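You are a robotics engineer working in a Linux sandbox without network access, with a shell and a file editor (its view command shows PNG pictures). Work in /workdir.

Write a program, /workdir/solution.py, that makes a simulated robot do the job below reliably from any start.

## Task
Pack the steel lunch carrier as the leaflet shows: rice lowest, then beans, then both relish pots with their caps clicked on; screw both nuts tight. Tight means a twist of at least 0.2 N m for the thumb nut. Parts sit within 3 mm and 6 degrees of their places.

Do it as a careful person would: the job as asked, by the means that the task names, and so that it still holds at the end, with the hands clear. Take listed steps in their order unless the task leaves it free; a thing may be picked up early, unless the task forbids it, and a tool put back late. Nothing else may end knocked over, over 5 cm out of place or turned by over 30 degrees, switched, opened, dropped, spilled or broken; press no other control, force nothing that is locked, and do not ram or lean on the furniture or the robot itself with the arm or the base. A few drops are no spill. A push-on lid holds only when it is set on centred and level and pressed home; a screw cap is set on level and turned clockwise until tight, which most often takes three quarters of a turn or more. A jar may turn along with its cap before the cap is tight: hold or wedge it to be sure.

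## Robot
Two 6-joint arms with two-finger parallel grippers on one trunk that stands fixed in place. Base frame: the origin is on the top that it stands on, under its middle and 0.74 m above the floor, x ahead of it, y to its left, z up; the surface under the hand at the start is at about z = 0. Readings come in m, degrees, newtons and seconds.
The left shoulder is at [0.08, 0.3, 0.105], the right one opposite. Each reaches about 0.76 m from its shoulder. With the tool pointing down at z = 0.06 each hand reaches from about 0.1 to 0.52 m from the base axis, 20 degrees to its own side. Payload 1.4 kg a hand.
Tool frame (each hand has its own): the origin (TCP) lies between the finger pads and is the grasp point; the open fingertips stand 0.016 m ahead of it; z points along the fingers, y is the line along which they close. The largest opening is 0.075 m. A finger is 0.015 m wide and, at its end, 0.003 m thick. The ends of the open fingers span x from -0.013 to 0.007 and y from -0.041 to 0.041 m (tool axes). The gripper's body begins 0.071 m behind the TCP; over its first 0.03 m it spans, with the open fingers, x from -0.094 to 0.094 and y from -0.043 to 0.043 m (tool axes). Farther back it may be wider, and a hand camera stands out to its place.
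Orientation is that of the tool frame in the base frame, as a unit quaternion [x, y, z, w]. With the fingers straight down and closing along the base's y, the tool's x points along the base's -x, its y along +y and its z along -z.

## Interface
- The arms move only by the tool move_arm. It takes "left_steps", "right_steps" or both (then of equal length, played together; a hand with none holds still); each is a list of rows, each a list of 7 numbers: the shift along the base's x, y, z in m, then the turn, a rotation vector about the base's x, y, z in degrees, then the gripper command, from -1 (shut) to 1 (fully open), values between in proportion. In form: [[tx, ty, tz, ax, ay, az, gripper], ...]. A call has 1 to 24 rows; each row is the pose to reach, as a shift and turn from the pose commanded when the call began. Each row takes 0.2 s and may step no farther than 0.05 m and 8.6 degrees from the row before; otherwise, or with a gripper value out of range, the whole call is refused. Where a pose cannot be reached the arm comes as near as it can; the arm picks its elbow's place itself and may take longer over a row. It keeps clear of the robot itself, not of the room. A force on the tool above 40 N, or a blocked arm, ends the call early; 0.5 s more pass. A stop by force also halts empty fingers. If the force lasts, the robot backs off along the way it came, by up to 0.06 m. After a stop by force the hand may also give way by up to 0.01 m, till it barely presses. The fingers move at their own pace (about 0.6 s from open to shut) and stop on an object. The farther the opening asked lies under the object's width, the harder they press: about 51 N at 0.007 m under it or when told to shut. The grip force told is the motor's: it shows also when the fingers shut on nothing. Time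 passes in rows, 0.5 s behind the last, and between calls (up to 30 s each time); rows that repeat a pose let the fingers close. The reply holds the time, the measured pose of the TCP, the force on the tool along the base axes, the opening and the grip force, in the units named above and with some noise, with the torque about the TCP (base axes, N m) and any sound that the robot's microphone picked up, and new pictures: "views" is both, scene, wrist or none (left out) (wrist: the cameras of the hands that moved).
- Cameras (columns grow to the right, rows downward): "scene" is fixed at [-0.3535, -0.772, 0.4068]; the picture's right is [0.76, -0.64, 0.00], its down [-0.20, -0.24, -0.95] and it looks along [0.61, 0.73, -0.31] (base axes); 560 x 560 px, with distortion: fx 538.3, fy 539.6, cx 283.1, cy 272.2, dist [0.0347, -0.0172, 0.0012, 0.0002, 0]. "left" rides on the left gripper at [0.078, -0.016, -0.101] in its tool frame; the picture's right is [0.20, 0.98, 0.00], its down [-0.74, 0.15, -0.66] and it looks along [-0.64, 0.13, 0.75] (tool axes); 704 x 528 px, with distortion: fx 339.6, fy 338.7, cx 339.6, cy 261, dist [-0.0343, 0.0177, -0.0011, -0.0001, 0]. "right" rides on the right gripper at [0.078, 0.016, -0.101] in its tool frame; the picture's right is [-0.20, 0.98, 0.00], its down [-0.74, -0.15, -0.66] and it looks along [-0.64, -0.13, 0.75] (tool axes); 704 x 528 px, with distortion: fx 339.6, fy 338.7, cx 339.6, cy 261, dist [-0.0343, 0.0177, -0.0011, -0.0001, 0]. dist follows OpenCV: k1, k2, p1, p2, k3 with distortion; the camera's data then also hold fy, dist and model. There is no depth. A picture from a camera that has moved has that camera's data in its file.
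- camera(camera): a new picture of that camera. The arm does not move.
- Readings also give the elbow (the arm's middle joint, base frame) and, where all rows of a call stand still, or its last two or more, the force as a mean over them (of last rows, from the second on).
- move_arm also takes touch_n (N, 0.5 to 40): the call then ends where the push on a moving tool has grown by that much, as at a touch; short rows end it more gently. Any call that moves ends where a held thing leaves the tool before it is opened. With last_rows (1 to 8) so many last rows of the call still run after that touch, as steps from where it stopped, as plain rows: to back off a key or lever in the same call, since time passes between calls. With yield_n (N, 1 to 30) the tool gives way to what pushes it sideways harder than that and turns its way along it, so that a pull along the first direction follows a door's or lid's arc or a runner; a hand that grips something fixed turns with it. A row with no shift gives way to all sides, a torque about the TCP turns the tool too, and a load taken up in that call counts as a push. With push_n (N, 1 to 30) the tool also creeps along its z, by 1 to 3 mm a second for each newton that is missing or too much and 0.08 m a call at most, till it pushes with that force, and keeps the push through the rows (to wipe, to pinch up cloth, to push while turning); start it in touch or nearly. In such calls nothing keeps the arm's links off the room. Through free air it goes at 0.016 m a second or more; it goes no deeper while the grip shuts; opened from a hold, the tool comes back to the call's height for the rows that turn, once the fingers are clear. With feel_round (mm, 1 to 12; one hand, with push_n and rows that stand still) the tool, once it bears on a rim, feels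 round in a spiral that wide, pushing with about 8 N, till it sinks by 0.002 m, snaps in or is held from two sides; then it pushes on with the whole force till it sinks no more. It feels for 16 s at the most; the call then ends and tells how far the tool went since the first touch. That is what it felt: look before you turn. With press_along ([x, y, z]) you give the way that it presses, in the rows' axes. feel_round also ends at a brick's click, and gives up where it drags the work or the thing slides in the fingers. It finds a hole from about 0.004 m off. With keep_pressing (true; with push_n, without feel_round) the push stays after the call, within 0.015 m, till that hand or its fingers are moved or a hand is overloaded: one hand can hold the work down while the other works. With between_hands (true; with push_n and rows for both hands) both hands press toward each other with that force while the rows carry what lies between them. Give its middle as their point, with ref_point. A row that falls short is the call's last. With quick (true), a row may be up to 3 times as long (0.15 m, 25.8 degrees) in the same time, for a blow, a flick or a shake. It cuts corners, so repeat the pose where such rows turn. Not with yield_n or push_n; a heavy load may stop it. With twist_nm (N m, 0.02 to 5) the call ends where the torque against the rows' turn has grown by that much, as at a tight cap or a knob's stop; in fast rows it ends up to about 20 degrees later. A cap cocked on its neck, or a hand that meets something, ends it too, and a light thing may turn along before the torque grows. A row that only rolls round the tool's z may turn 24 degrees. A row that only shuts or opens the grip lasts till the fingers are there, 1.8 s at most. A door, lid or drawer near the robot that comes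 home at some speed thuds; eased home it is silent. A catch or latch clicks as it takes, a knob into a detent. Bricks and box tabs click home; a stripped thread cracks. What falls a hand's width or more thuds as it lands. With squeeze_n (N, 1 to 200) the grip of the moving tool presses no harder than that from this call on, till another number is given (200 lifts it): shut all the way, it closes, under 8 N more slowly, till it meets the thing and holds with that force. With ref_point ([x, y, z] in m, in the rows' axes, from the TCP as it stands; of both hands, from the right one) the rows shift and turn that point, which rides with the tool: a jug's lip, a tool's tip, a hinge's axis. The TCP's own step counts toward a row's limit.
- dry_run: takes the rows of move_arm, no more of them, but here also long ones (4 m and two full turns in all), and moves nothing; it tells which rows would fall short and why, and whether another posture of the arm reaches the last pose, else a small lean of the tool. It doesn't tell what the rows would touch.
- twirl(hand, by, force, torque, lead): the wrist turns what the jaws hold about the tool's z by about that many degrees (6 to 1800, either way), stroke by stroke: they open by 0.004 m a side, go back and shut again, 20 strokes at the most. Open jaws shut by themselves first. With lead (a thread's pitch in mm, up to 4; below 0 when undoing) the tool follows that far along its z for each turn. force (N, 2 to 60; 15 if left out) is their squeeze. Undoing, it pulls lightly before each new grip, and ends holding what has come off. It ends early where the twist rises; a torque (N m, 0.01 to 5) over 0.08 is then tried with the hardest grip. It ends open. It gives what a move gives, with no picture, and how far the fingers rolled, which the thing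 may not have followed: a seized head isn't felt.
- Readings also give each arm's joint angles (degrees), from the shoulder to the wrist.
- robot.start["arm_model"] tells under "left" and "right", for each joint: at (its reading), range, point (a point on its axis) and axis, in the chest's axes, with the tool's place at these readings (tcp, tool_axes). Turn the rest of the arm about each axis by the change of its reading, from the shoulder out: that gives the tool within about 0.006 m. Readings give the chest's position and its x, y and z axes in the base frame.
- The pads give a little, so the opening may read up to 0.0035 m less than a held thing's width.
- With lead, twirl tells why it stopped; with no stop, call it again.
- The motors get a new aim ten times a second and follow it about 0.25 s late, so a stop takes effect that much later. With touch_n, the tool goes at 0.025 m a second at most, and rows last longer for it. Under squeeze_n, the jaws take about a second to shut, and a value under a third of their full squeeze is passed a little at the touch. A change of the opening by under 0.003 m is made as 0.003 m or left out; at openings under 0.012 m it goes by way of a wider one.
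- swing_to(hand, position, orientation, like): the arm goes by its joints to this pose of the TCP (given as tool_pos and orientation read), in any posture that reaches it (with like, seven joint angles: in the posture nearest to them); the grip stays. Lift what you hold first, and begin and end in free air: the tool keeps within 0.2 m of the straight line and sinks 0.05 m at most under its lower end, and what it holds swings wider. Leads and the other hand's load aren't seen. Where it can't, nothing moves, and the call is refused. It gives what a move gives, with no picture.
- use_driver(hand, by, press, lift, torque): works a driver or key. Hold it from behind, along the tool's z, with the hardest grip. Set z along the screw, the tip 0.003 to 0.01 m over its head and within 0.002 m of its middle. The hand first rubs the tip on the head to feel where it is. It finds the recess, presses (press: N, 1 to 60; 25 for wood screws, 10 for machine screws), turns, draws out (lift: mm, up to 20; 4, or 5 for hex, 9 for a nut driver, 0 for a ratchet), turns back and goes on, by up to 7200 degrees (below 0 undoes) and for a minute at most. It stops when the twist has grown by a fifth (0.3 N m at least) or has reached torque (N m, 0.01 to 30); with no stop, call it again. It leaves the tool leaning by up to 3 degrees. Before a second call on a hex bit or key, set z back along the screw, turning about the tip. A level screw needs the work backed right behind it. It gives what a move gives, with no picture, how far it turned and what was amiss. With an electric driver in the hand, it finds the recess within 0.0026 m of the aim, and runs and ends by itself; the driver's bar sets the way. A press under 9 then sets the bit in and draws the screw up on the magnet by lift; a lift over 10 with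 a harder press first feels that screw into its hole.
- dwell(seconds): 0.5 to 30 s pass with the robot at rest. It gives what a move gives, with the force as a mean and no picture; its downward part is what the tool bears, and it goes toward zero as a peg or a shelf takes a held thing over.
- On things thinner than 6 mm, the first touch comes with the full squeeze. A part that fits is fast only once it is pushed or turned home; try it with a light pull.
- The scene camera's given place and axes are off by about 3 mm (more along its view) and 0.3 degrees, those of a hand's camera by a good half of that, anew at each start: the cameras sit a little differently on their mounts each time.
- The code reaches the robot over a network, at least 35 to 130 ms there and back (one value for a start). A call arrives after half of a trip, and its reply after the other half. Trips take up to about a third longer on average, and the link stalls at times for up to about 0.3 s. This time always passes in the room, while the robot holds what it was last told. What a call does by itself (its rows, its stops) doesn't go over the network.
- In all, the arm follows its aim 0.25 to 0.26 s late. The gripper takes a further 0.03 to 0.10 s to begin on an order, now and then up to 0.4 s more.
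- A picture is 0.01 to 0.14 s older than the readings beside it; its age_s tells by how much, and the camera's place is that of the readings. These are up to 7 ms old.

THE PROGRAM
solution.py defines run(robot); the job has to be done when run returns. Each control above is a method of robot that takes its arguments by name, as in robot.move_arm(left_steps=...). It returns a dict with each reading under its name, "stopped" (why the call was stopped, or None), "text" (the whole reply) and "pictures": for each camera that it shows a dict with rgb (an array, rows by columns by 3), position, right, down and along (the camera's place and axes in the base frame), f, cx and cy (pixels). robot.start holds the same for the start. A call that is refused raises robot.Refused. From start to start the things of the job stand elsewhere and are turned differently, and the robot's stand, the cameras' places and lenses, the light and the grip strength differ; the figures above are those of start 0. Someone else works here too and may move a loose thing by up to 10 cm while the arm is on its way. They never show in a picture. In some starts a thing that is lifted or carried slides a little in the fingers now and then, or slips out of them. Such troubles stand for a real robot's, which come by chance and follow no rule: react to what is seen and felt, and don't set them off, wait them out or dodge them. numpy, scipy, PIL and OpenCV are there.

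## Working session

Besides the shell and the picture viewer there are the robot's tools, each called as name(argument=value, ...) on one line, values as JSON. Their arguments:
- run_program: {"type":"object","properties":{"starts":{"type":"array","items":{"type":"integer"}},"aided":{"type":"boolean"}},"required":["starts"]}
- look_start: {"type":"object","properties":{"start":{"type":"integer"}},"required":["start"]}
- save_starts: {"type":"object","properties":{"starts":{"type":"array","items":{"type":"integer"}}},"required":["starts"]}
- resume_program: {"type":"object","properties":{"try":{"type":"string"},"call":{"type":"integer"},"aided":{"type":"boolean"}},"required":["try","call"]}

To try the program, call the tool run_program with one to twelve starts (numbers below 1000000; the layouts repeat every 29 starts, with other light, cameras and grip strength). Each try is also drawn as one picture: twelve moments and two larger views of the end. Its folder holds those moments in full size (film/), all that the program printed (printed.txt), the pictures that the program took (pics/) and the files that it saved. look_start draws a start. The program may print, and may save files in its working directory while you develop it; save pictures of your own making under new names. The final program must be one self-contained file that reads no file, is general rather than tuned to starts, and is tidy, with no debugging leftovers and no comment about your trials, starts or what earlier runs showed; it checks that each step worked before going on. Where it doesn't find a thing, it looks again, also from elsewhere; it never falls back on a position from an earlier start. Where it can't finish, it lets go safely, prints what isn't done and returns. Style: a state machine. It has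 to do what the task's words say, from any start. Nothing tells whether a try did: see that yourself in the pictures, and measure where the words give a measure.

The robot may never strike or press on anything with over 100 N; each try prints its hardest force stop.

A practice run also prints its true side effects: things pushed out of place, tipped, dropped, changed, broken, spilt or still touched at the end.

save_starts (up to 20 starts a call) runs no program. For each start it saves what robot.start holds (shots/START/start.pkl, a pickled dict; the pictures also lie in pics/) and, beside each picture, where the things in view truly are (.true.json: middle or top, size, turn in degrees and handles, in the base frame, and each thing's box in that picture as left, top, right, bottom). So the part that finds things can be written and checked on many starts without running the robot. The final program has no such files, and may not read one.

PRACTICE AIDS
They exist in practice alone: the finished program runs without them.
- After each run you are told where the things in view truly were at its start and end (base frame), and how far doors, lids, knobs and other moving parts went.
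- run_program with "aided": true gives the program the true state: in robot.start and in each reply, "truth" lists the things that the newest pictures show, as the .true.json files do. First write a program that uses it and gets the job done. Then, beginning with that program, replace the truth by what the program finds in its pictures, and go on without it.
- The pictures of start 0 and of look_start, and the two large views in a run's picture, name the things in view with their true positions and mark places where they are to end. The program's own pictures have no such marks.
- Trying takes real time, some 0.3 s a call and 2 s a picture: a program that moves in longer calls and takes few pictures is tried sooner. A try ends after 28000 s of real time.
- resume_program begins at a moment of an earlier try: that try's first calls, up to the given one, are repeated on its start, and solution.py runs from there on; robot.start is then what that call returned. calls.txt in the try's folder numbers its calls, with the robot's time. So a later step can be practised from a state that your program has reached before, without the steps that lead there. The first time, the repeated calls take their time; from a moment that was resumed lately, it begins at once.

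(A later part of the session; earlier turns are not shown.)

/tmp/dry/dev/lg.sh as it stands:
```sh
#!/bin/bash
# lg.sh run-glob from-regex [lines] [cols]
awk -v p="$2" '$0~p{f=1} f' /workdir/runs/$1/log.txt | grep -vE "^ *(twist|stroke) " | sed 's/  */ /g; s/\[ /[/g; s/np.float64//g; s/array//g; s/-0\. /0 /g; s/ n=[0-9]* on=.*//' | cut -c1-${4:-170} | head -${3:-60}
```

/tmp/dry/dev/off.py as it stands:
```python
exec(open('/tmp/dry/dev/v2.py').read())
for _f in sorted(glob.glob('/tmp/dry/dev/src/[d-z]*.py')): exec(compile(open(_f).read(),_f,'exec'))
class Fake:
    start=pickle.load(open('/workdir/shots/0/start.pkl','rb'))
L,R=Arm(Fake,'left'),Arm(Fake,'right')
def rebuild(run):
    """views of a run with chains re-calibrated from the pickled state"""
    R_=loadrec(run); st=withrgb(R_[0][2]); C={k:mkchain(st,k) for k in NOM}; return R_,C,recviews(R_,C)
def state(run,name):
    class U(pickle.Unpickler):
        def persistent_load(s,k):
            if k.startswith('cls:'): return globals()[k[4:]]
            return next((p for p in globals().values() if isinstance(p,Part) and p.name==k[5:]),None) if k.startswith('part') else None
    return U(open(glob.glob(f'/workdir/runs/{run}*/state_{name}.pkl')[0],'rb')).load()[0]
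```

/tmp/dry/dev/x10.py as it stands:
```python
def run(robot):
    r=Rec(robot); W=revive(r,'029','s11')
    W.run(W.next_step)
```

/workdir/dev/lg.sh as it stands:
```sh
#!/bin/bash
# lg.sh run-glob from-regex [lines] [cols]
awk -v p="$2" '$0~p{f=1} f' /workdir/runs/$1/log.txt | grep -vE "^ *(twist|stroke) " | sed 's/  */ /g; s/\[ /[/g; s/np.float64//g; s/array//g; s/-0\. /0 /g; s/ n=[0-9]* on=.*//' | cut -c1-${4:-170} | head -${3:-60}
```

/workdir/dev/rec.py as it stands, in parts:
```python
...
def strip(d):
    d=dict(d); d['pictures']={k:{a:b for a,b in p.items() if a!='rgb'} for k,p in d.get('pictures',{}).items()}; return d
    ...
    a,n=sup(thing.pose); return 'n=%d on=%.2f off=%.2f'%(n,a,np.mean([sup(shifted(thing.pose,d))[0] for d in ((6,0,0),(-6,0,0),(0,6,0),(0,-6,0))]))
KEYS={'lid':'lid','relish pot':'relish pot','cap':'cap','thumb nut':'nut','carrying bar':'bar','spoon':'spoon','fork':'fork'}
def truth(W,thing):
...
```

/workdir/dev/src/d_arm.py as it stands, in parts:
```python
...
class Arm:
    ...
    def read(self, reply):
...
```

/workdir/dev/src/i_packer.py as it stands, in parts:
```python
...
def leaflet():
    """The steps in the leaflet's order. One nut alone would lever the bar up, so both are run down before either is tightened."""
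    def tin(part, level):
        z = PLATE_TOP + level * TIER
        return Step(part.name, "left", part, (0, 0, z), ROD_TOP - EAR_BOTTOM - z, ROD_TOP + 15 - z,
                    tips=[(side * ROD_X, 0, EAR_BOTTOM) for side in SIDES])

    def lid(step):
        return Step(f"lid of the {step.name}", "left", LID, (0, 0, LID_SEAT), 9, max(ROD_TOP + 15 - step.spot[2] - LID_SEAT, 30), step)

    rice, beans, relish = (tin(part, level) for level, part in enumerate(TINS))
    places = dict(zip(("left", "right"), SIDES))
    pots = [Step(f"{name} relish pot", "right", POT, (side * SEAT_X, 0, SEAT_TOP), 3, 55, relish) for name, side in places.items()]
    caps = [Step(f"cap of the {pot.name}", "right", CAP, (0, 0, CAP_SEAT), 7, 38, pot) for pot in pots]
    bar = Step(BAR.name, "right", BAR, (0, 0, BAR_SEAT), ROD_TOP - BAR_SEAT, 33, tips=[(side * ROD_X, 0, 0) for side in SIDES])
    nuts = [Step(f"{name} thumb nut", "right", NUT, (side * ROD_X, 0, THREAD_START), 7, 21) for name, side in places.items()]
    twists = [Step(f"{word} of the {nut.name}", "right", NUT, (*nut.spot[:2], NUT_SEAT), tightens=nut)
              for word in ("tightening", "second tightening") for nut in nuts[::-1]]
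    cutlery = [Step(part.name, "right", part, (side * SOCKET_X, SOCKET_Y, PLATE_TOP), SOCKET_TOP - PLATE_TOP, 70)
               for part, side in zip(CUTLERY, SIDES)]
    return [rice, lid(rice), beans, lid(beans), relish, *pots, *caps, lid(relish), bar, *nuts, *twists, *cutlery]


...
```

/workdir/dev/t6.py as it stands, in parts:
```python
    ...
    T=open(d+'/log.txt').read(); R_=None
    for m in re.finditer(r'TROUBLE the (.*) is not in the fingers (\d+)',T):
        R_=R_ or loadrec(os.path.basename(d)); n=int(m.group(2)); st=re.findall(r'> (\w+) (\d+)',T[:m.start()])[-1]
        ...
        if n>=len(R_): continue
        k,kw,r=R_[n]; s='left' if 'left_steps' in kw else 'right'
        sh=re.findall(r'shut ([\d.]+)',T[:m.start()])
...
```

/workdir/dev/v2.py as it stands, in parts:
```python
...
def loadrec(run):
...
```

```bash
cd /workdir/dev; cat src/c_vision.py; cat mont.py; cat x10.py; cat t.py
```

```text
# ---------------------------------------------------------------- pictures

class View:
    """One picture of a hand camera, with the arm's joints when it was taken."""

    def __init__(self, picture, chain, q, width):
        rgb = picture["rgb"].astype(np.float32)
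        self.image = cv2.GaussianBlur(rgb / max(np.percentile(rgb, 90), 30.0), (0, 0), 0.8).astype(np.float32)
        self.focal = vec(picture["f"], picture.get("fy", picture["f"]))
        self.middle = vec(picture["cx"], picture["cy"])
        self.dist = vec(*picture.get("dist", np.zeros(5)))
        self.chain, self.q, self.width = chain, q, width
        self.slack, self.anchor, self.spread = np.zeros(6), np.zeros(6), VIEW_SLACK
        self.blockers = []
        self.update()
        self.clear = np.zeros(rgb.shape[:2], np.uint8)
        self.clear[5:-5, 5:-5] = 1

    def update(self):
        self.pose = nudged(self.chain.camera_pose(self.q), self.slack)
        self.eye = self.pose[:3, 3]

    @property
    def tool(self):
        return self.pose @ inverse(self.chain.camera_on_tool)

    def project(self, points):
        local = (points - self.eye) @ self.pose[:3, :3]
        depth = np.maximum(local[..., 2], 1.0)
        x, y = local[..., 0] / depth, local[..., 1] / depth
        k1, k2, p1, p2, _ = self.dist
        r2 = np.minimum(x * x + y * y, 4.0)
        gain = 1 + r2 * (k1 + r2 * k2)
        return np.stack([x * gain + 2 * p1 * x * y + p2 * (r2 + 2 * x * x),
                         y * gain + 2 * p2 * x * y + p1 * (r2 + 2 * y * y)], -1) * self.focal + self.middle

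    def hide(self, corners, margin=5):
        """Disregard what lies behind the convex body with these corners."""
        hull = cv2.convexHull(np.clip(self.project(corners), -5000, 5000).astype(np.int32))
        cv2.fillConvexPoly(self.clear, hull, 0)
        cv2.polylines(self.clear, [hull], True, 0, 2 * margin)

    def hide_hand(self):
        for corners in hand_bodies(self.width):
            self.hide(place(self.tool, corners))
        return self

    def lookup(self, table, pixels):
        rows, columns = self.clear.shape
        return table[np.clip(pixels[..., 1] + 0.5, 0, rows - 1).astype(int),
                     np.clip(pixels[..., 0] + 0.5, 0, columns - 1).astype(int)]

    def unblocked(self, points):
        hidden = np.zeros(len(points), bool)
        for thing in self.blockers:
            hidden |= thing.hides(self.eye, points)
        return ~hidden

    def trace(self, outline, T, shifts=0.0):
        """An outline's points at pose T, their pixels, the outward normals there, and which are in sight."""
        points = place(T, outline[:, 0:3]) + shifts
        ray = points - self.eye
        outward = np.cross(ray, outline[:, 3:6] @ T[:3, :3].T)
        gap, swell = norm(outward), outline[:, 12]
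        bulge = swell / np.sqrt(np.maximum(1 - (swell / (gap + 1e-9)) ** 2, 0.1))
        outward = unit(outward)
        points = points + outward * bulge[..., None]
        pixels = self.project(points)
        along = unit(self.project(points + outline[:, 3:6] @ T[:3, :3].T * 0.1) - pixels)
        normals = along[..., ::-1] * vec(-1, 1)
        facing = outline[:, 6:9] @ T[:3, :3].T
        seen = (self.lookup(self.clear, pixels) > 0) & ((facing * ray).sum(-1) <= -swell * norm(facing))
        return points, pixels, normals, seen & (gap > 0.15 * norm(ray))

    def measure(self, outline, T, reach):
        """Seek each edge within reach pixels: the points, how far outward the edges lie, their normals and weights."""
        points, pixels, normals, seen = self.trace(outline, T)
        seen &= self.unblocked(points)
        points, pixels, normals, tone = points[seen], pixels[seen], normals[seen], outline[seen, 9:12]
        if not len(points):
            return points, np.zeros(0), normals, np.zeros(0)
        steps = np.arange(-reach - 1.5, reach + 1.6, 0.5)
        profile = 0
        for aside in (-1.2, 0, 1.2):
            where = (pixels + aside * normals[:, ::-1] * vec(1, -1))[:, None] + normals[:, None] * steps[:, None]
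            profile = profile + cv2.remap(self.image, where.astype(np.float32), None, cv2.INTER_LINEAR,
                                          borderMode=cv2.BORDER_REPLICATE) / 3
        steps, strength = steps[2:-2], toned(profile[:, :-4] - profile[:, 4:], tone[:, None])
        left, middle, right = strength[:, :-2], strength[:, 1:-1], strength[:, 2:]
        merit = middle * (middle > left) * (middle >= right) * np.exp(-(steps[1:-1] / reach) ** 2)
        best = (np.arange(len(points)), merit.argmax(1))
        left, middle, right = left[best], middle[best], right[best]
        offsets = steps[1:-1][best[1]] + np.clip((right - left) / (4 * np.maximum(2 * middle - left - right, 1e-6)), -1, 1)
        return points, offsets, normals, np.clip((middle - 0.02) / 0.06, 0, 1) * (merit[best] > 0)


def toned(difference, tone):
    """How well a colour step from outside to inside agrees with a tone; without a tone any step counts."""
    return np.where(norm(tone) > 0, (difference * tone).sum(-1), norm(difference))


# ---------------------------------------------------------------- finding and fitting things

def leeway(aside, up, tilt, turn):
    return vec(aside, aside, up, tilt * DEG, tilt * DEG, turn * DEG)


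STANDING = leeway(100, 0.3, 0.1, 10)
VIEW_SLACK = leeway(0.25, 0.25, 0.08, 0.08)


class Thing:
    """A part at a pose; spread tells how far a fit may shift it from the expected pose, and turn it about its pivot."""

    def __init__(self, part, T, spread=STANDING):
        self.part, self.outline = part, part.outline
        self.expect(T, spread)

    def expect(self, T, spread, pivot=(0, 0, 0)):
        self.pose, self.expected, self.spread, self.pivot = T, T, spread, pose(pivot)

    @property
    def strain(self):
        return between(self.expected @ self.pivot, self.pose @ self.pivot)

    @property
    def at(self):
        return self.pose[:3, 3]

    def hides(self, eye, points):
        """Which points it keeps from the eye; into a hollow body the eye sees from above."""
        radius, height = self.part.radius, self.part.height
        eye, points = (place(inverse(self.pose), p) for p in (eye, points))
        rays = points - eye
        top, bottom = ((z - eye[2]) / (rays[:, 2] + 1e-9) for z in (height, 0))
        enters, leaves = np.clip(np.sort([top, bottom], axis=0), 0, 1)
        nearest = np.clip(-rays[:, :2] @ eye[:2] / (norm(rays[:, :2]) ** 2 + 1e-9), enters, leaves)
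        through = (leaves > enters) & (norm(eye[:2] + nearest[:, None] * rays[:, :2]) < radius)
        inside = (norm(points[:, :2]) < 0.9 * radius) & (points[:, 2] > 0) & (norm(eye[:2] + top[:, None] * rays[:, :2]) < radius)
        hidden = through & ~(inside & self.part.hollow)
        for middle, half in self.part.screens:
            enters, leaves = np.sort([(vec(*middle) + side * vec(*half) - eye) / (rays + 1e-9) for side in SIDES], axis=0)
            hidden |= np.maximum(enters.max(1), 0) < np.minimum(leaves.min(1), 1)
        return hidden


def match(views, outline, T, shifts, blur):
    """For each shift of pose T: how much of the outline shows within blur mm in the pictures, from -1 to 1."""
    total = count = 0
    for view in views:
        points, pixels, normals, seen = view.trace(outline, T, shifts[:, None])
        across = normals * (blur * view.focal[0] / norm(points - view.eye))[..., None]
        inside, outside = (view.lookup(view.image, pixels + side * across) for side in SIDES)
        step = toned(inside - outside, outline[:, 9:12]) / (0.05 + 0.03 * (inside + outside).sum(-1))
        total, count = total + (np.clip(step, -1, 1) * seen).sum(1), count + seen.sum(1)
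    return total / np.maximum(count, 0.5 * len(outline))


def search(views, outline, around, reach, pitch, yaws=(0,), apart=20, most=1):
    """The best poses, level with the pose around and within reach of it, each with its match."""
    xs, ys = (np.arange(-(r // pitch), r // pitch + 1) * pitch for r in np.broadcast_to(reach, 2))
    shifts = np.array([(x, y, 0.0) for x in xs for y in ys])
    poses = [nudged(around, vec(0, 0, 0, 0, 0, yaw * DEG)) for yaw in yaws]
    blocks = np.array_split(shifts, 1 + len(shifts) * len(outline) // 100000)
    scores = np.array([np.concatenate([match(views, outline, T, block, 0.7 * pitch) for block in blocks]) for T in poses])
    found = []
    while len(found) < most and scores.max() > 0:
        turn, shift = np.unravel_index(scores.argmax(), scores.shape)
        found.append((shifted(poses[turn], shifts[shift]), scores[turn, shift]))
        scores[:, norm(shifts - shifts[shift]) < apart] = 0
    return found


def edge_terms(view, thing, reach):
    """Edge offsets in pixels, their weights, and how nudging the thing and the camera moves the outline."""
    points, offsets, normals, weights = view.measure(thing.outline, thing.pose, reach)
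    pixels = view.project(points)
    slope = np.stack([((view.project(points + 0.1 * axis) - pixels) * normals).sum(-1) for axis in np.eye(3)], -1) / 0.1
    pivot = (thing.pose @ thing.pivot)[:3, 3]
    return offsets, weights, np.c_[slope, np.cross(points - pivot, slope), -slope, -np.cross(points - view.eye, slope)]


def adjust(sightings, reaches=(6, 4, 3, 2, 2), chains=()):
    """Fit the things of all (view, thing) pairs to their edges, and with them these arms' calibration."""
    views = list(dict.fromkeys(view for view, _ in sightings))
    things = list(dict.fromkeys(thing for _, thing in sightings))
    owners = views + things + list(chains)
    spreads = [owner.spread for owner in views + things] + [chain.SPREAD for chain in chains]
    ends = np.cumsum([len(spread) for spread in spreads])
    slots = {owner: np.arange(end - len(spread), end) for owner, spread, end in zip(owners, spreads, ends)}
    stiffness = np.concatenate(spreads) ** -2.0
    for reach in reaches:
        strain = np.concatenate([view.slack - view.anchor for view in views] + [thing.strain for thing in things]
                                + [chain.calibration for chain in chains])
        mounts = {view: view.chain.camera_jacobian(view.q) for view in views if view.chain in chains}
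        terms = []
        for view, thing in sightings:
            offsets, weights, J = edge_terms(view, thing, reach)
            index = np.r_[slots[thing], slots[view]]
            if view in mounts:
                J, index = np.c_[J, J[:, 6:] @ mounts[view]], np.r_[index, slots[view.chain]]
            terms.append((offsets, weights, J, index))
        step = np.zeros(len(strain))
        for scale in reach * vec(1, 0.5, 0.25, 0.2):
            H, g = np.diag(stiffness), -stiffness * strain
            for offsets, weights, J, index in terms:
                weighted = J.T * weights / (1 + ((offsets - J @ step[index]) / scale) ** 2) ** 2
                H[np.ix_(index, index)] += weighted @ J
                g[index] += weighted @ offsets
            step = np.linalg.solve(H, g)
        for chain in chains:
            chain.calibration = chain.calibration + step[slots[chain]]
        for thing in things:
            thing.pose = nudged(thing.pose @ thing.pivot, step[slots[thing]]) @ inverse(thing.pivot)
        for view in views:
            view.slack = view.slack + step[slots[view]]
            view.update()


def fit(views, thing, reaches=(6, 4, 3, 2, 2)):
    adjust([(view, thing) for view in views], reaches)
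    return support(views, thing)


def tally(views, thing):
    """How many samples of a thing's outline lie on edges, and how many are in sight."""
    hits = [weights * (np.abs(offsets) < 1) for _, offsets, _, weights in
            (view.measure(thing.outline, thing.pose, 3) for view in views)]
    return sum(map(np.sum, hits)), sum(map(len, hits))


def support(views, thing):
    """The share of a thing's outline in sight that lies on edges."""
    hits, count = tally(views, thing)
    return hits / max(count, 0.3 * len(thing.outline))


def find_mount(view):
    """Set a chain's camera mount from where the open fingers show in its picture."""
    chain = view.chain
    outline = finger_outline(view.width, np.sign(chain.mount[1, 3]))
    fingers = Thing(Part("fingers", outline), view.tool, leeway(3, 3, 0.25, 0.25))
    if fit([view], fingers, (16, 12, 8, 5, 3, 2)) > 0.5:
        chain.mount = inverse(fingers.pose) @ view.pose
    view.slack = np.zeros(6)
    view.update()


def fit_alone(view, thing, reaches):
    """Fit a thing to a view whose own pose is settled."""
    settled = copy.copy(view)
    settled.anchor, settled.spread = view.slack, VIEW_SLACK / 100
    return fit([settled], thing, reaches)
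import sys,cv2,numpy as np,os
# mont.py out cols scale [rot] files...
out,cols,sc=sys.argv[1],int(sys.argv[2]),float(sys.argv[3]); fs=sys.argv[4:]
rot=fs[0]=='rot'; fs=fs[rot:]
ims=[]
for f in fs:
    im=cv2.imread(f)
    if rot: im=im[::-1,::-1].copy()
    im=cv2.resize(im,None,fx=sc,fy=sc,interpolation=cv2.INTER_CUBIC if sc>1 else cv2.INTER_AREA)
    cv2.putText(im,os.path.basename(f)[:-4],(4,16),0,.55,(0,255,255),1,cv2.LINE_AA); ims.append(im)
H=max(i.shape[0] for i in ims);W=max(i.shape[1] for i in ims)
ims=[cv2.copyMakeBorder(i,0,H-i.shape[0],0,W-i.shape[1],0) for i in ims]
while len(ims)%cols: ims.append(np.zeros_like(ims[0]))
cv2.imwrite(out,np.vstack([np.hstack(ims[i:i+cols]) for i in range(0,len(ims),cols)]))
def run(robot):
    r=Rec(robot); W=revive(r,'046_start104','s7')
    def press_cap(W):
        arm=W.arm; arm.grip(0,squeeze_n=45)
        for push in range(12,37,3):
            ok=arm.press(-Z*push,place(arm.hold,Z*8)); say('  press',push,ok,W.misses(0).ravel(),force(arm))
            if not ok: break
        arm.relax(); say('  relaxed',W.misses(0).ravel(),force(arm))
        return W.release
    Packer.press_cap=press_cap
    W.steps=W.steps[:9]
    W.run(W.next_step)
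exec(open('/workdir/dev/off.py').read())
R_=loadrec(sys.argv[1])
for i in range(int(sys.argv[2]),int(sys.argv[3])):
    k,kw,r=R_[i]
    s=sys.argv[4]
    print(i,k,len(kw.get(s+'_steps',[])),r.get(s+'_tool_pos'),r.get(s+'_contact_force'),r.get(s+'_width'),r.get('heard'),[(t['centre'],t['yaw'],t['tilt']) for t in r.get('truth',[]) if sys.argv[5] in t['name']])
```

```bash
cd /workdir/dev; R=/workdir/runs/049_start125; python3 mont.py /tmp/m.png 2 0.85 $R/p93.jpg $R/p104.jpg $R/p107.jpg $R/q125.jpg; ls $R/pics | tr '\n' ' ' | cut -c1-600; cat off.py
```

```text
000_left.json 000_left.png 000_right.json 000_right.png 000_scene.json 000_scene.png 003_left.json 003_left.png 007_left.json 007_left.png 011_left.json 011_left.png 015_left.json 015_left.png 019_left.json 019_left.png 026_right.json 026_right.png 030_right.json 030_right.png 034_right.json 034_right.png 038_right.json 038_right.png 042_right.json 042_right.png 048_left.json 048_left.png 054_left.json 054_left.png 058_left.json 058_left.png 061_left.json 061_left.png 083_left.json 083_left.png 088_left.json 088_left.png 094_left.json 094_left.png 099_left.json 099_left.png 102_left.json 102_l
exec(open('/workdir/dev/v2.py').read())
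for _f in sorted(glob.glob('/workdir/dev/src/[d-z]*.py')): exec(compile(open(_f).read(),_f,'exec'))
class Fake:
    start=pickle.load(open('/workdir/shots/0/start.pkl','rb'))
L,R=Arm(Fake,'left'),Arm(Fake,'right')
def rebuild(run):
    """views of a run with chains re-calibrated from the pickled state"""
    R_=loadrec(run); st=withrgb(R_[0][2]); C={k:mkchain(st,k) for k in NOM}; return R_,C,recviews(R_,C)
def state(run,name):
    class U(pickle.Unpickler):
        def persistent_load(s,k):
            if k.startswith('cls:'): return globals()[k[4:]]
            return next((p for p in globals().values() if isinstance(p,Part) and p.name==k[5:]),None) if k.startswith('part') else None
    return U(open(glob.glob(f'/workdir/runs/{run}*/state_{name}.pkl')[0],'rb')).load()[0]
```

View /tmp/m.png

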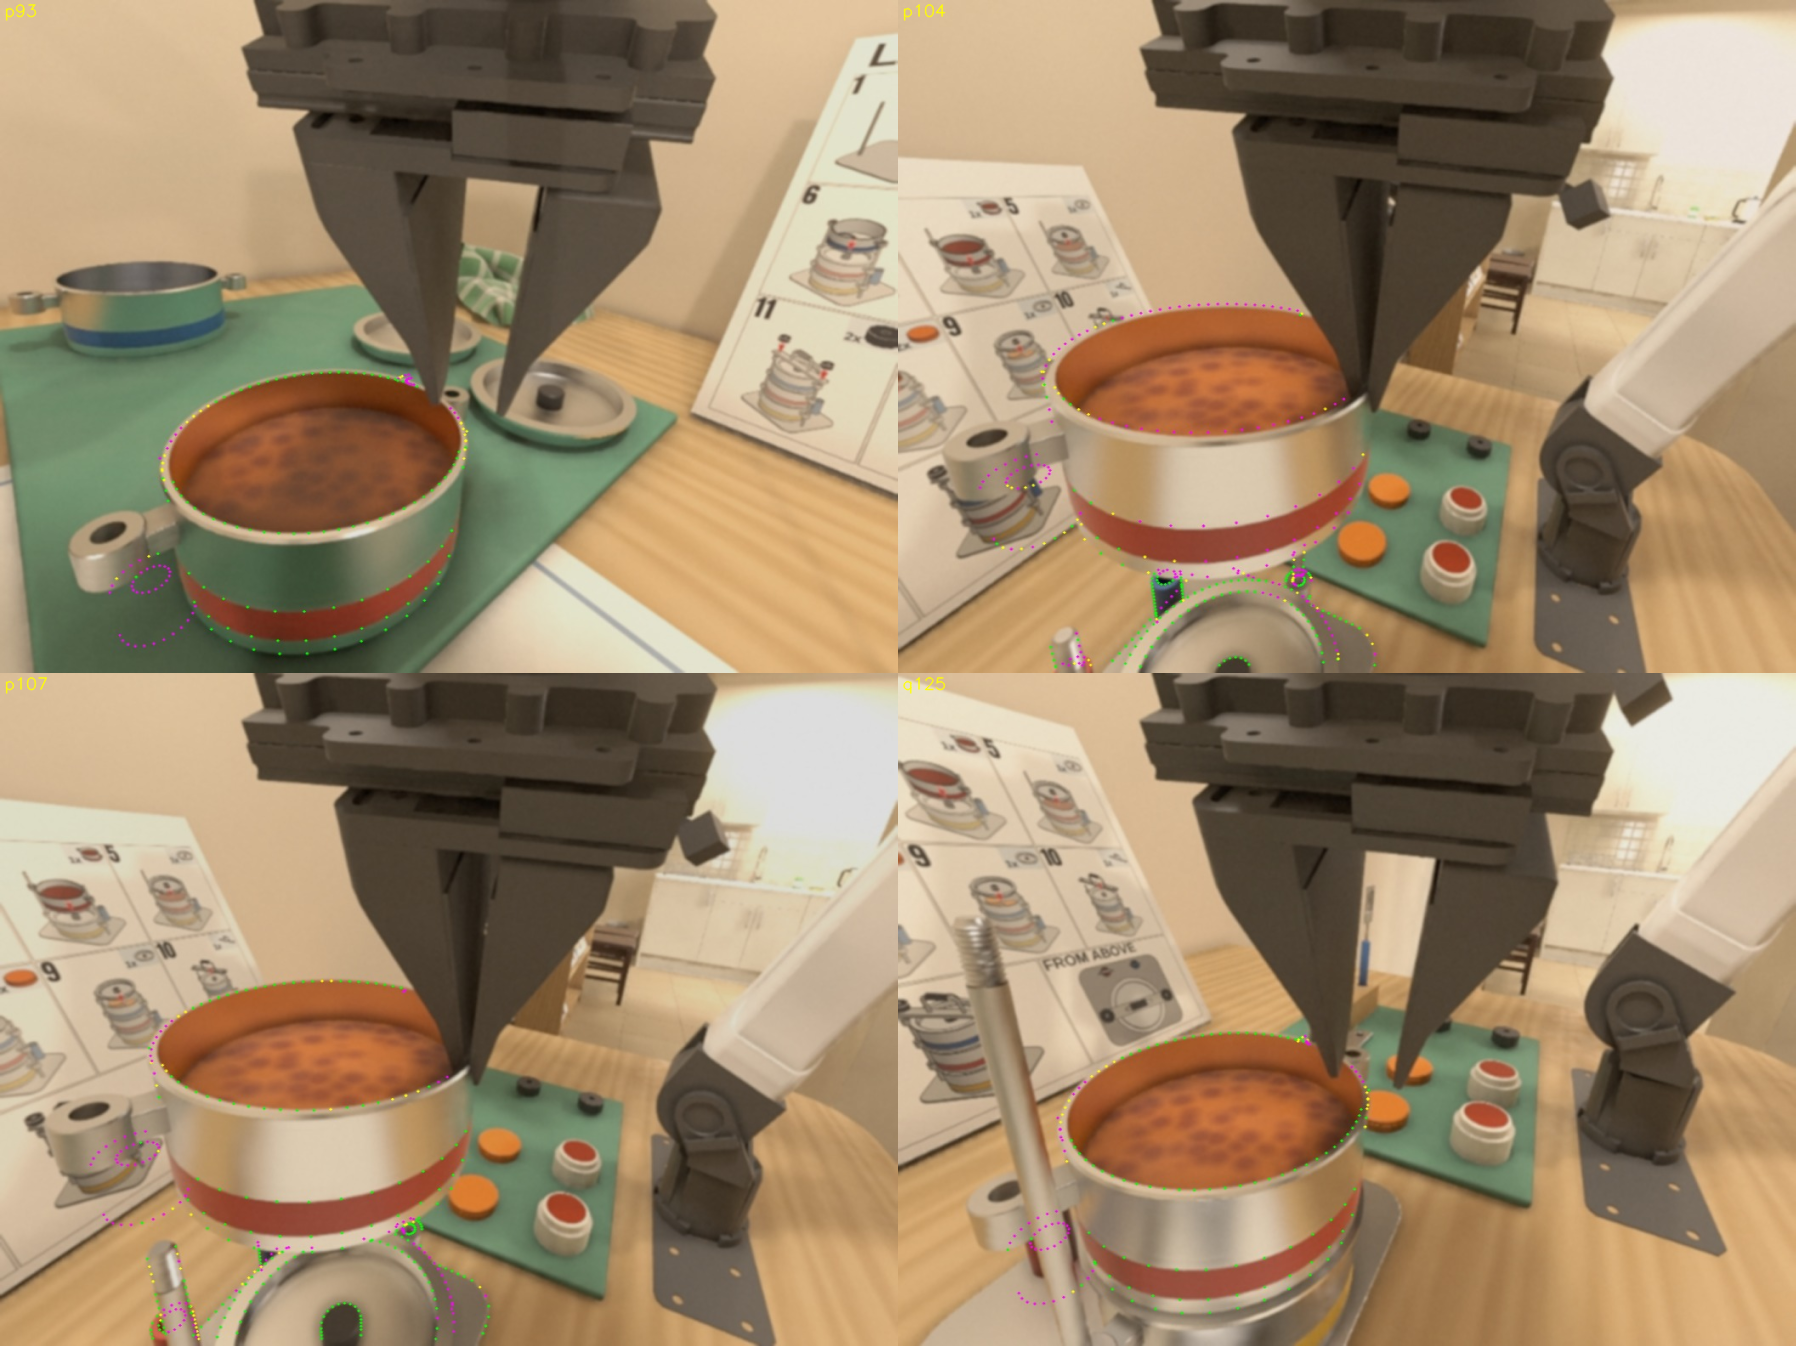

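```bash
cd /workdir/runs; grep -h " ears " 04[4-9]*/log.txt 03[89]*/log.txt 04[0-3]*/log.txt 2>/dev/null | python3 -c "
import sys,re,numpy as np
rows=[eval(l[l.index('['):]) for l in sys.stdin]
rows=[r for r in rows if len(r)==9]
print(len(rows))
a=np.array(rows); q0=a[:,0]-.15; print(np.percentile(q0,[0,1,2,5,10,25,50]).round(2))
for r in sorted(rows,key=lambda r:r[0])[:25]: print(r)
"; cat /workdir/dev/v2.py; head -12 049_start125/log.txt | cut -c1-200
```

```text
280
[0.   0.13 0.3  0.48 0.52 0.59 0.65]
[0.15, 0.0, 0.0, 0.0, 0.0, 0.02, 0.04, 0.0, 0.04]
[0.15, 0.0, 0.0, 0.0, 0.0, 0.0, 0.0, 0.0, 0.0]
[0.23, 0.14, 0.18, 0.2, 0.17, 0.05, 0.03, 0.03, 0.03]
[0.29, 0.22, 0.12, 0.21, 0.11, 0.15, 0.13, 0.09, 0.12]
[0.41, 0.19, 0.22, 0.24, 0.21, 0.35, 0.97, 0.98, 0.97]
[0.43, 0.11, 0.09, 0.21, 0.28, 0.19, 0.49, 0.71, 0.75]
[0.47, 0.16, 0.12, 0.15, 0.15, 0.17, 0.24, 0.18, 0.13]
[0.58, 0.06, 0.08, 0.09, 0.16, 0.89, 0.86, 0.87, 0.21]
[0.59, 0.15, 0.08, 0.15, 0.09, 0.22, 0.2, 0.15, 0.18]
[0.6, 0.14, 0.16, 0.14, 0.19, 0.19, 0.12, 0.11, 0.13]
[0.61, 0.17, 0.18, 0.27, 0.25, 0.15, 0.3, 0.23, 0.26]
[0.61, 0.09, 0.03, 0.08, 0.12, 0.12, 0.13, 0.19, 0.07]
[0.61, 0.26, 0.32, 0.26, 0.26, 0.22, 0.21, 0.15, 0.06]
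[0.61, 0.19, 0.16, 0.13, 0.09, 0.1, 0.15, 0.13, 0.1]
[0.63, 0.13, 0.17, 0.07, 0.1, 0.18, 0.14, 0.16, 0.11]
[0.63, 0.25, 0.23, 0.2, 0.21, 0.31, 0.14, 0.15, 0.14]
[0.65, 0.14, 0.12, 0.09, 0.09, 0.09, 0.19, 0.2, 0.16]
[0.65, 0.23, 0.15, 0.08, 0.11, 0.13, 0.12, 0.12, 0.15]
[0.65, 0.06, 0.14, 0.08, 0.08, 0.2, 0.14, 0.13, 0.1]
[0.66, 0.21, 0.18, 0.2, 0.09, 0.15, 0.14, 0.13, 0.13]
[0.66, 0.23, 0.22, 0.18, 0.09, 0.12, 0.15, 0.13, 0.15]
[0.66, 0.17, 0.17, 0.21, 0.14, 0.07, 0.15, 0.11, 0.09]
[0.66, 0.12, 0.32, 0.33, 0.13, 0.15, 0.13, 0.15, 0.16]
[0.66, 0.18, 0.06, 0.07, 0.15, 0.27, 0.22, 0.15, 0.15]
[0.66, 0.05, 0.08, 0.13, 0.13, 0.09, 0.09, 0.13, 0.12]
# offline: load the sources, plus drawing helpers
import pickle,os,sys,glob,json,time
for _f in ('a_geometry','b_shapes','c_vision'): exec(compile(open(f'/workdir/dev/src/{_f}.py').read(),_f,'exec'))
np.set_printoptions(precision=2,suppress=True,linewidth=220)
NOM={'left':pose((77.7,-16.1,-101.1),rotation(vec(-34.35,-27.95,74.71)*DEG)),'right':pose((77.6,16.1,-101.0),rotation(vec(-29.51,-36.23,96.83)*DEG))}
def mkview(d,side,chain,hide=True):
    q=chain.solve(read_pose(d,side),np.array(d[side+'_joint angles'])[chain.real]*DEG,False)
    v=View(d['pictures'][side],chain,q,d[side+'_width']*1000); v.rgb=d['pictures'][side]['rgb']; v.d=d
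    return v.hide_hand() if hide else v
def draw(v,things,sc=2,crop=None,reach=3,mask=False,gamma=.7):
    im=(255*np.clip(v.image[:,:,::-1]*.8,0,1)**gamma).astype(np.uint8)
    if mask: im[v.clear==0]=im[v.clear==0]*[1,.7,.7]
    im=cv2.resize(im,None,fx=sc,fy=sc,interpolation=cv2.INTER_CUBIC); U=[]
    for t in things:
        P,off,n,w=v.measure(t.outline,t.pose,reach); uv=v.project(P); U.append(uv)
        for u,o,ww in zip(uv,off,w):
            cv2.circle(im,tuple(((u+.5)*sc*16-8).astype(int)),18,(0,255,0) if ww>.5 and abs(o)<.7 else (0,255,255) if ww>.3 and abs(o)<1.5 else (255,0,255),-1,cv2.LINE_AA,4)
    if crop and len(np.vstack(U)):
        c=(np.median(np.vstack(U),0)*sc).astype(int); im=cv2.getRectSubPix(im,(crop,crop),(float(c[0]),float(c[1])))
    return im[::-1,::-1].copy()
def sheet(ims,cols,out='/tmp/m.png',labels=None):
    H=max(i.shape[0] for i in ims);W=max(i.shape[1] for i in ims)
    ims=[cv2.copyMakeBorder(i,0,H-i.shape[0],0,W-i.shape[1],0) for i in ims]
    for i,l in zip(ims,labels if labels is not None else []): cv2.putText(i,str(l),(4,16),0,.55,(0,255,255),1,cv2.LINE_AA)
    while len(ims)%cols: ims.append(np.zeros_like(ims[0]))
    cv2.imwrite(out,np.vstack([np.hstack(ims[i:i+cols]) for i in range(0,len(ims),cols)]))
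def shots():
    for s in sorted(map(int,os.listdir('/workdir/shots'))):
        f=f'/workdir/shots/{s}/start.pkl'
        if os.path.exists(f): yield s,pickle.load(open(f,'rb'))
def fit_params(G,keys,items,reach=2.5,damp=1.,free=None):
    """items: list of (view,thing,builder(G,view)->outline). One Gauss-Newton step on shape parameters, things' twists marginalised."""
    K=len(keys); th=list(dict.fromkeys(t for _,t,_ in items)); N=K+6*len(th)
    H=np.diag(np.concatenate([np.full(K,damp)]+[t.spread**-2. for t in th])); g=np.zeros(N); R=[]
    for v,t,b in items:
        t.outline=b(G,v); off,w,J=edge_terms(v,t,reach)
        if not len(off): continue
        _,uv,n,seen=v.trace(t.outline,t.pose)
        Jk=np.stack([((v.trace(b({**G,k:G[k]+.01},v),t.pose)[1]-uv)*n).sum(1)[seen]/.01 for k in keys],1)
        Jf=np.c_[Jk,J[:,:6]]; ix=np.r_[np.arange(K),K+6*th.index(t)+np.arange(6)]; w=w/(1+(off/(reach/3))**2)**2
        H[np.ix_(ix,ix)]+=(Jf.T*w)@Jf; g[ix]+=(Jf.T*w)@off; R.append(off[w>0])
    x=np.linalg.solve(H,g)
    for i,k in enumerate(keys): G[k]+=x[i]
    for i,t in enumerate(th): t.pose=nudged(t.pose,x[K+6*i:K+6*i+6])
    for v,t,b in items: t.outline=b(G,v)
    return np.median(abs(np.concatenate(R)))
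def showG(G,keys=None): print({k:round(float(G[k]),2) for k in (keys or G)})
def mkchain(st,side):
    c=Chain(st,side); m0=c.mount; find_mount(mkview(st,side,c,False)); return c
def joint(G,keys,items,chains,reaches,expected,damp=.3):
    views=list(dict.fromkeys(v for v,_,_ in items)); things=list(dict.fromkeys(t for _,t,_ in items))
    owners=views+things+list(chains)+['G']; spreads=[VIEW_SLACK]*len(views)+[t.spread for t in things]+[c.SPREAD for c in chains]+[np.full(len(keys),1/damp)]
    ends=np.cumsum([len(s) for s in spreads]); slots={o:np.arange(e-len(s),e) for o,s,e in zip(owners,spreads,ends)}; st=np.concatenate(spreads)**-2.
    for reach in reaches:
        strain=np.concatenate([v.slack for v in views]+[between(expected.setdefault(t,t.pose),t.pose) for t in things]+[c.calibration for c in chains]+[np.zeros(len(keys))])
        var={}
        for b in set(b for _,_,b in items):
            o=b(G); var[b]=(o,[(i,p) for i,p in ((i,b({**G,k:G[k]+.01})) for i,k in enumerate(keys)) if p.shape==o.shape and abs(p-o).max()>0])
        terms=[]
        for v,t,b in items:
            t.outline=var[b][0]; off,w,J=edge_terms(v,t,reach)
            if not len(off): continue
            P_,uv,n,seen=v.trace(t.outline,t.pose); seen&=v.unblocked(P_); Jk=np.zeros((len(off),len(keys)))
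            for i,p in var[b][1]: Jk[:,i]=((v.trace(p,t.pose)[1]-uv)*n).sum(1)[seen]/.01
            ix=np.r_[slots[t],slots[v]]
            if v.chain in chains: J=np.c_[J,J[:,6:]@v.chain.camera_jacobian(v.q)]; ix=np.r_[ix,slots[v.chain]]
            terms.append((off,w,np.c_[J,Jk],np.r_[ix,slots['G']]))
        x=np.zeros(len(strain))
        for sc in reach*vec(1,.5,.25,.2):
            H,g=np.diag(st),-st*strain
            for off,w,J,ix in terms:
                W=J.T*w/(1+((off-J@x[ix])/sc)**2)**2; H[np.ix_(ix,ix)]+=W@J; g[ix]+=W@off
            x=np.linalg.solve(H,g)
        for c in chains: c.calibration=c.calibration+x[slots[c]]
        for t in things: t.pose=nudged(t.pose,x[slots[t]])
        for v in views: v.slack=v.slack+x[slots[v]]; v.update()
        for i,k in enumerate(keys): G[k]+=x[slots['G']][i]
    for v,t,b in items: t.outline=b(G)
    return np.median(abs(np.concatenate([o[w>0] for o,w,_,_ in terms])))
D6=vec(1,1,1,1/DEG,1/DEG,1/DEG)
def loadrec(run):
    d=sorted(glob.glob(f"/workdir/runs/{run}*"))[0]; out=[]; f=open(d+'/rec.pkl','rb')
    try:
        while True: out.append(pickle.load(f))
    except EOFError: pass
    files=sorted(glob.glob(d+'/pics/*.png'),key=lambda p:int(os.path.basename(p).split('_')[0])); by={}
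    for p in files: by.setdefault(os.path.basename(p)[:-4].split('_')[1],[]).append(p)
    for n,kw,r in out:
        for k,p in r['pictures'].items():
            if by.get(k): p['file']=by[k].pop(0)
    return out
def withrgb(r):
    r=dict(r); r['pictures']={k:dict(p,rgb=cv2.imread(p['file'])[:,:,::-1]) for k,p in r['pictures'].items() if 'file' in p}; return r
def recviews(R,chains):
    out=[]; last=None; Q={k:c.at for k,c in chains.items()}; PLAY=vec(.12,0,0,0,0,0)*DEG
    for i,(n,kw,r) in enumerate(R):
        if 'left_tool_pos' in r:
            last=r
            for k,c in chains.items():
                m=c.solve(read_pose(r,k),np.array(r[k+'_joint angles'])[c.real]*DEG,False); Q[k]=np.clip(Q[k],m-PLAY,m+PLAY)
        for side in r['pictures']:
            if side in chains:
                d=withrgb(r); v=View(d['pictures'][side],chains[side],Q[side],last[side+'_width']*1000).hide_hand(); v.rgb=d['pictures'][side]['rgb']; v.side=side; v.n=i; v.d=last; out.append(v)
    return out
> survey_all 0
> next_step 32
== state s0 at call 32
clock 232.96 cpu 40.52 sim None
===== rice tin
> start_over 32
> choose 33
  suited [(5.5, 34), (5.5, 37), (5.5, 37), (np.float64(1.6), 34), (np.float64(0.9), 28)]
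  # 34 dry_run {'every row is in reach': ''}
  grasp rice tin 5.39 [206.12 316.61   8.  ] pitch 37.0 yaw 24.28
> pick 34
   loose 0.94 [-0.88 -0.16  0.   -0.    0.   -0.25] [ 0.22  0.04 -0.49  0.18 -0.33 -0.01]
```

```bash
cd /workdir/runs; grep -l "is not in the fingers" */printed.txt | tr '\n' ' '; echo; ls -d 0[3-4]* | wc -l; cd ../dev; cat > slips.py <<'E'
exec(open('/workdir/dev/off.py').read())
import re
for d in sorted(glob.glob('/workdir/runs/0[2-9]*')):
    if not os.path.exists(d+'/log.txt'): continue
    log=open(d+'/log.txt').read()
    ms=re.findall(r'TROUBLE the (.*) is not in the fingers (\d+)',log)
    if not ms or '> survey_all 0' not in log: continue
    try: R_=loadrec(os.path.basename(d))
    except Exception as e: print(d,e); continue
    for name,n in ms:
        n=int(n); k,kw,r=R_[n]; side='left' if 'left_steps' in kw else 'right'
        st=re.findall(r'> (\w+) \d+',log[:log.index(f'is not in the fingers {n}')])[-1]
        key={'carrying bar':'bar','thumb nut':'nut'}.get(name,name)
        def tr(i0,i1):
            for i in range(i0,i1,1 if i1>i0 else -1):
                if R_[i][2].get('truth') and R_[i][2]['pictures']: return [(np.round(t['centre'],3).tolist(),t['tilt']) for t in R_[i][2]['truth'] if key in t['name'] and ('tin' not in key or 'lid' not in t['name'])]
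        a,b=tr(n,0) or [],tr(n+1,len(R_)) or []
        print(os.path.basename(d),name,st,n,'tcp',r[side+'_tool_pos'],'heard',r.get('heard'),'->',[x for x in b if x not in a],'END' in log and log[log.index('END'):][:20].strip())
E
python3 slips.py
```

```text
034_start7/printed.txt 035_start7/printed.txt 037_start2/printed.txt 039_start22/printed.txt 041_start38/printed.txt 041_start49/printed.txt 043_start38/printed.txt 044_start62/printed.txt 044_start73/printed.txt 044_start75/printed.txt 045_start104/printed.txt 045_start107/printed.txt 045_start112/printed.txt 046_start112/printed.txt 048_start104/printed.txt 049_start114/printed.txt 049_start120/printed.txt 049_start121/printed.txt 049_start122/printed.txt 
90
034_start7 rice tin lower 54 tcp [0.1782, -0.108, 0.1691] heard None -> [([0.247, -0.081, 0.029], 0)] END ['rice tin', 'li
035_start7 carrying bar pick 331 tcp [0.3395, -0.2752, 0.0822] heard None -> [([0.338, -0.266, 0.032], 0)] END []
037_start2 lid pick 338 tcp [0.358, 0.1829, 0.0601] heard None -> [([0.362, 0.184, 0.015], 0)] END []
039_start22 lid pick 131 tcp [0.3621, 0.3138, 0.0598] heard None -> [([0.364, 0.312, 0.015], 0)] END ['left thumb nut
041_start38 rice tin lower 60 tcp [0.2018, -0.1025, 0.0842] heard None -> [([0.245, -0.083, 0.029], 0)] END ['rice tin', 'li
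041_start49 carrying bar carry 346 tcp [0.3027, -0.1913, 0.1931] heard thud -> [([0.302, -0.204, 0.032], 0)] END []
044_start62 lid carry 337 tcp [0.3887, 0.3827, 0.0861] heard None -> [([0.38, 0.417, 0.015], 0)] END []
044_start62 carrying bar pick 381 tcp [0.2903, -0.2732, 0.084] heard None -> [([0.291, -0.266, 0.032], 0)] END []
044_start73 lid pick 146 tcp [0.3612, 0.3151, 0.0598] heard None -> [([0.362, 0.315, 0.015], 0)] END []
044_start75 lid pick 73 tcp [0.362, 0.4427, 0.0568] heard None -> [([0.363, 0.442, 0.015], 0)] END []
046_start112 rice tin carry 43 tcp [0.2349, 0.2264, 0.1426] heard None -> [([0.218, 0.283, 0.031], 0)] END []
046_start112 carrying bar carry 365 tcp [0.3026, -0.2516, 0.1166] heard None -> [([0.294, -0.271, 0.032], 0)] END []
049_start114 lid carry 85 tcp [0.4148, 0.3488, 0.1076] heard None -> [([0.403, 0.377, 0.023], 11)] END ['lid of the ric
049_start120 lid carry 305 tcp [0.4125, 0.3087, 0.1047] heard None -> [([0.409, 0.333, 0.015], 0)] END []
049_start120 carrying bar carry 343 tcp [0.2953, -0.2137, 0.1355] heard None -> [([0.296, -0.237, 0.032], 0)] END []
049_start121 thumb nut run_nut_down 427 tcp [0.2479, -0.0137, 0.1866] heard None -> [([0.308, -0.031, 0.014], 0)] END ['left thumb nut
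049_start122 lid carry 79 tcp [0.4207, 0.3032, 0.1153] heard None -> [([0.434, 0.333, 0.021], 18)] END ['lid of the ric
```

```bash
cd /workdir/dev; ./lg.sh 049_start114 '===== lid' 50 200; echo; ./lg.sh 049_start122 '===== lid' 30 200; echo;  ./lg.sh 049_start121 '===== left thumb' 50 200
```

```text
===== lid of the rice tin
> start_over 72
> choose 72
 suited [(5.5, 12), (5.5, 20), (5.5, 28), (5.5, 35)]
 grasp lid 8.99 [356.65 449.75 8. ] pitch 12.0 yaw 23.89
> pick 72
 loose 0.92 [-0.23 0.08 0 0. 0 -0.02] [0.06 -0.02 0.47 0 -0.03 0 ]
 nb lid 0.26 0.87
 shut 16.2 59.2 [0.1 0.5 0.1 -0.01 -0.16 0.2 ]
 load [0.91, 0.85] 2 [0.11 0.18 0.19 0.03 0.02 0.01] 16.2
> carry 84
 carry 8.79
 # 85 move_arm stopped in row 7 (left hand): the held thing left the tool; the commanded pose is now the measured one
TROUBLE the lid is not in the fingers 85
> seek 85
> look_round 87
 found lid 1 0 [401.64 383.06 0.01] 15.58 0.56
> start_over 92
> choose 92
 suited [(5.5, 12), (5.5, 20), (5.5, 28), (5.5, 35)]
 grasp lid 8.92 [401.64 383.06 0.01] pitch 12.0 yaw 31.58
> pick 92
 loose 0.18 [0.52 3.2 -0.01 0 0. 0.01] [-0.13 -0.8 1.38 0.1 -0.3 -0.04]
TROUBLE the lid is not where it was 95
> seek 95
> look_round 95
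 found lid 1 0 [402.22 382.32 0 ] 32.66 0.55
> start_over 100
> choose 100
 suited [(5.5, 12), (5.5, 20), (5.5, 28), (5.5, 35)]
 grasp lid 8.92 [402.22 382.32 0 ] pitch 12.0 yaw 32.66
> pick 100
 loose 0.18 [0.66 2.93 0 0 0. -0.01] [-0.16 -0.73 1.11 0.2 -0.28 -0.03]
TROUBLE the lid is not where it was 103
> seek 103
> look_round 103
 found lid 1 0 [402.09 382.26 0. ] 32.3 0.57
> start_over 108
> choose 108
 suited [(5.5, 12), (5.5, 20), (5.5, 28), (5.5, 35)]
 grasp lid 8.92 [402.09 382.26 0. ] pitch 12.0 yaw 32.3
> pick 108
 loose 0.17 [1.7 1.84 0 0 0. 0 ] [-0.42 -0.46 0.64 0.13 -0.19 0 ]
TROUBLE the lid is not where it was 111
> seek 111
> look_round 111
TROUBLE the lid was not found 146
> give_up 146
> finish 146
> report 147

===== lid of the rice tin
> start_over 68
> choose 68
 suited [(5.5, 12), (5.5, 20), (5.5, 28), (5.5, 35)]
 grasp lid 8.99 [360.13 440.22 7.97] pitch 12.0 yaw 24.17
> pick 68
 loose 0.9 [-0.03 0.46 0 0 0. -0.03] [0.01 -0.12 0.05 0.05 -0.04 -0.01]
 nb lid 0.26 0.85
 shut 16.3 58.4 [-0.8 0.59 0.41 -0.27 0.08 0.14]
 load [0.94, 0.88] 2 [0.01 0.06 0.37 0.23 -0.12 0. ] 16.3
> carry 78
 carry 8.75
 # 79 move_arm stopped in row 9 (left hand): the held thing left the tool; the commanded pose is now the measured one
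TROUBLE the lid is not in the fingers 79
> seek 79
> look_round 81
TROUBLE the lid was not found 116
> give_up 116
> finish 116
 rebase [-0.84 0.27 0 0.05 -0.25 -1. ]
> report 117
END ['lid of the rice tin', 'bean tin', 'lid of the bean tin', 'relish tin', 'left relish pot', 'right relish pot', 'cap of the left relish pot', 'cap of the right relish pot', 'lid of the relish tin'

===== left thumb nut
> start_over 380
> choose 380
 suited [(5.5, 20), (5.5, 16), (5.5, 24), ((3.7), 12)]
 # 381 dry_run {'every row is in reach': ''}
 grasp thumb nut 8.9 [234.77 -392.02 8.01] pitch 20.0 yaw -54.36
> pick 381
 loose 0.78 [-0.61 1.48 0. 0. 0 0.03] [0.15 -0.37 -0.25 -0.06 0.01 0 ]
 nb thumb nut 0.63 0.74
 shut 26.1 26.2 [0.29 -0.23 0.86 0.05 -0.32 -0.4 ]
 load [0.87, 0.89] 2 [0.29 0.11 -1.95 1. 0.45 0.01] 25.7
TROUBLE the thumb nut has slid in the fingers 390
> start_over 390
> put_back 390
> choose 396
 suited [(5.5, 20), (5.5, 16), (5.5, 24), ((3.7), 12)]
 # 397 dry_run {'every row is in reach': ''}
 grasp thumb nut 8.9 [235.59 -390.95 8.01] pitch 20.0 yaw -54.49
> pick 397
 loose 0.78 [0.14 -0.22 0. 0. 0 0.07] [-0.04 0.06 -0.2 0.03 0.04 0 ]
 nb thumb nut 0.63 0.69
 shut 25.7 26.7 [-1.17 0.65 -0.54 0.14 0.11 0.15]
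 load [1.0, 0.97] 2 [-0.06 0.29 -0.49 0.11 0.06 0.03] 25.7
> carry 408
 carry 0
 load [0.99, 0.93] 2 [-0.03 0.01 -0.04 -0.06 0 0 ] 25.7
 carrier 0.31 165 [-0.21 -0.04 0.01] [0.97 0.19 -1.8 -0.3 -0.09 -0.06]
 carrier 0.2 139 [-2.12 0.24 0.39] [0.3 -0.03 -1.3 -0.42 0.32 -0.01]
 base [0.23 0.09 0 0 0. -0.09]
> line_up 412
 set [0.17 -0.27 0.8 ]
> lower 417
 push [-0.45 0.07 3.69] [1.4 0.7 4.3]
 push [-0.74 -0.01 3.48] [1. -0.3 2.2]
 down 0 [-0.81 -0.34 3.07] [1.2 0.9 9.1]
> run_nut_down 420
 run down (120, -5) 162.0 15
 # 424 move_arm {'heard': 'thud'}
TROUBLE the thumb nut is not in the fingers 427
> seek 427
TROUBLE the right arm cannot reach there 429
> look_round 429
 rebase [0.1 0.97 1.25 -2. 0.35 0.23]
 found thumb nut 2 0 [276.19 -15.63 0 ] 119.96 0.46
> start_over 437
> choose 437
 suited [(5.5, 20), (5.5, 16), (5.5, 24), ((5.1), 12)]
TROUBLE the left thumb nut cannot be gripped 437
> start_over 437
> choose 437
```

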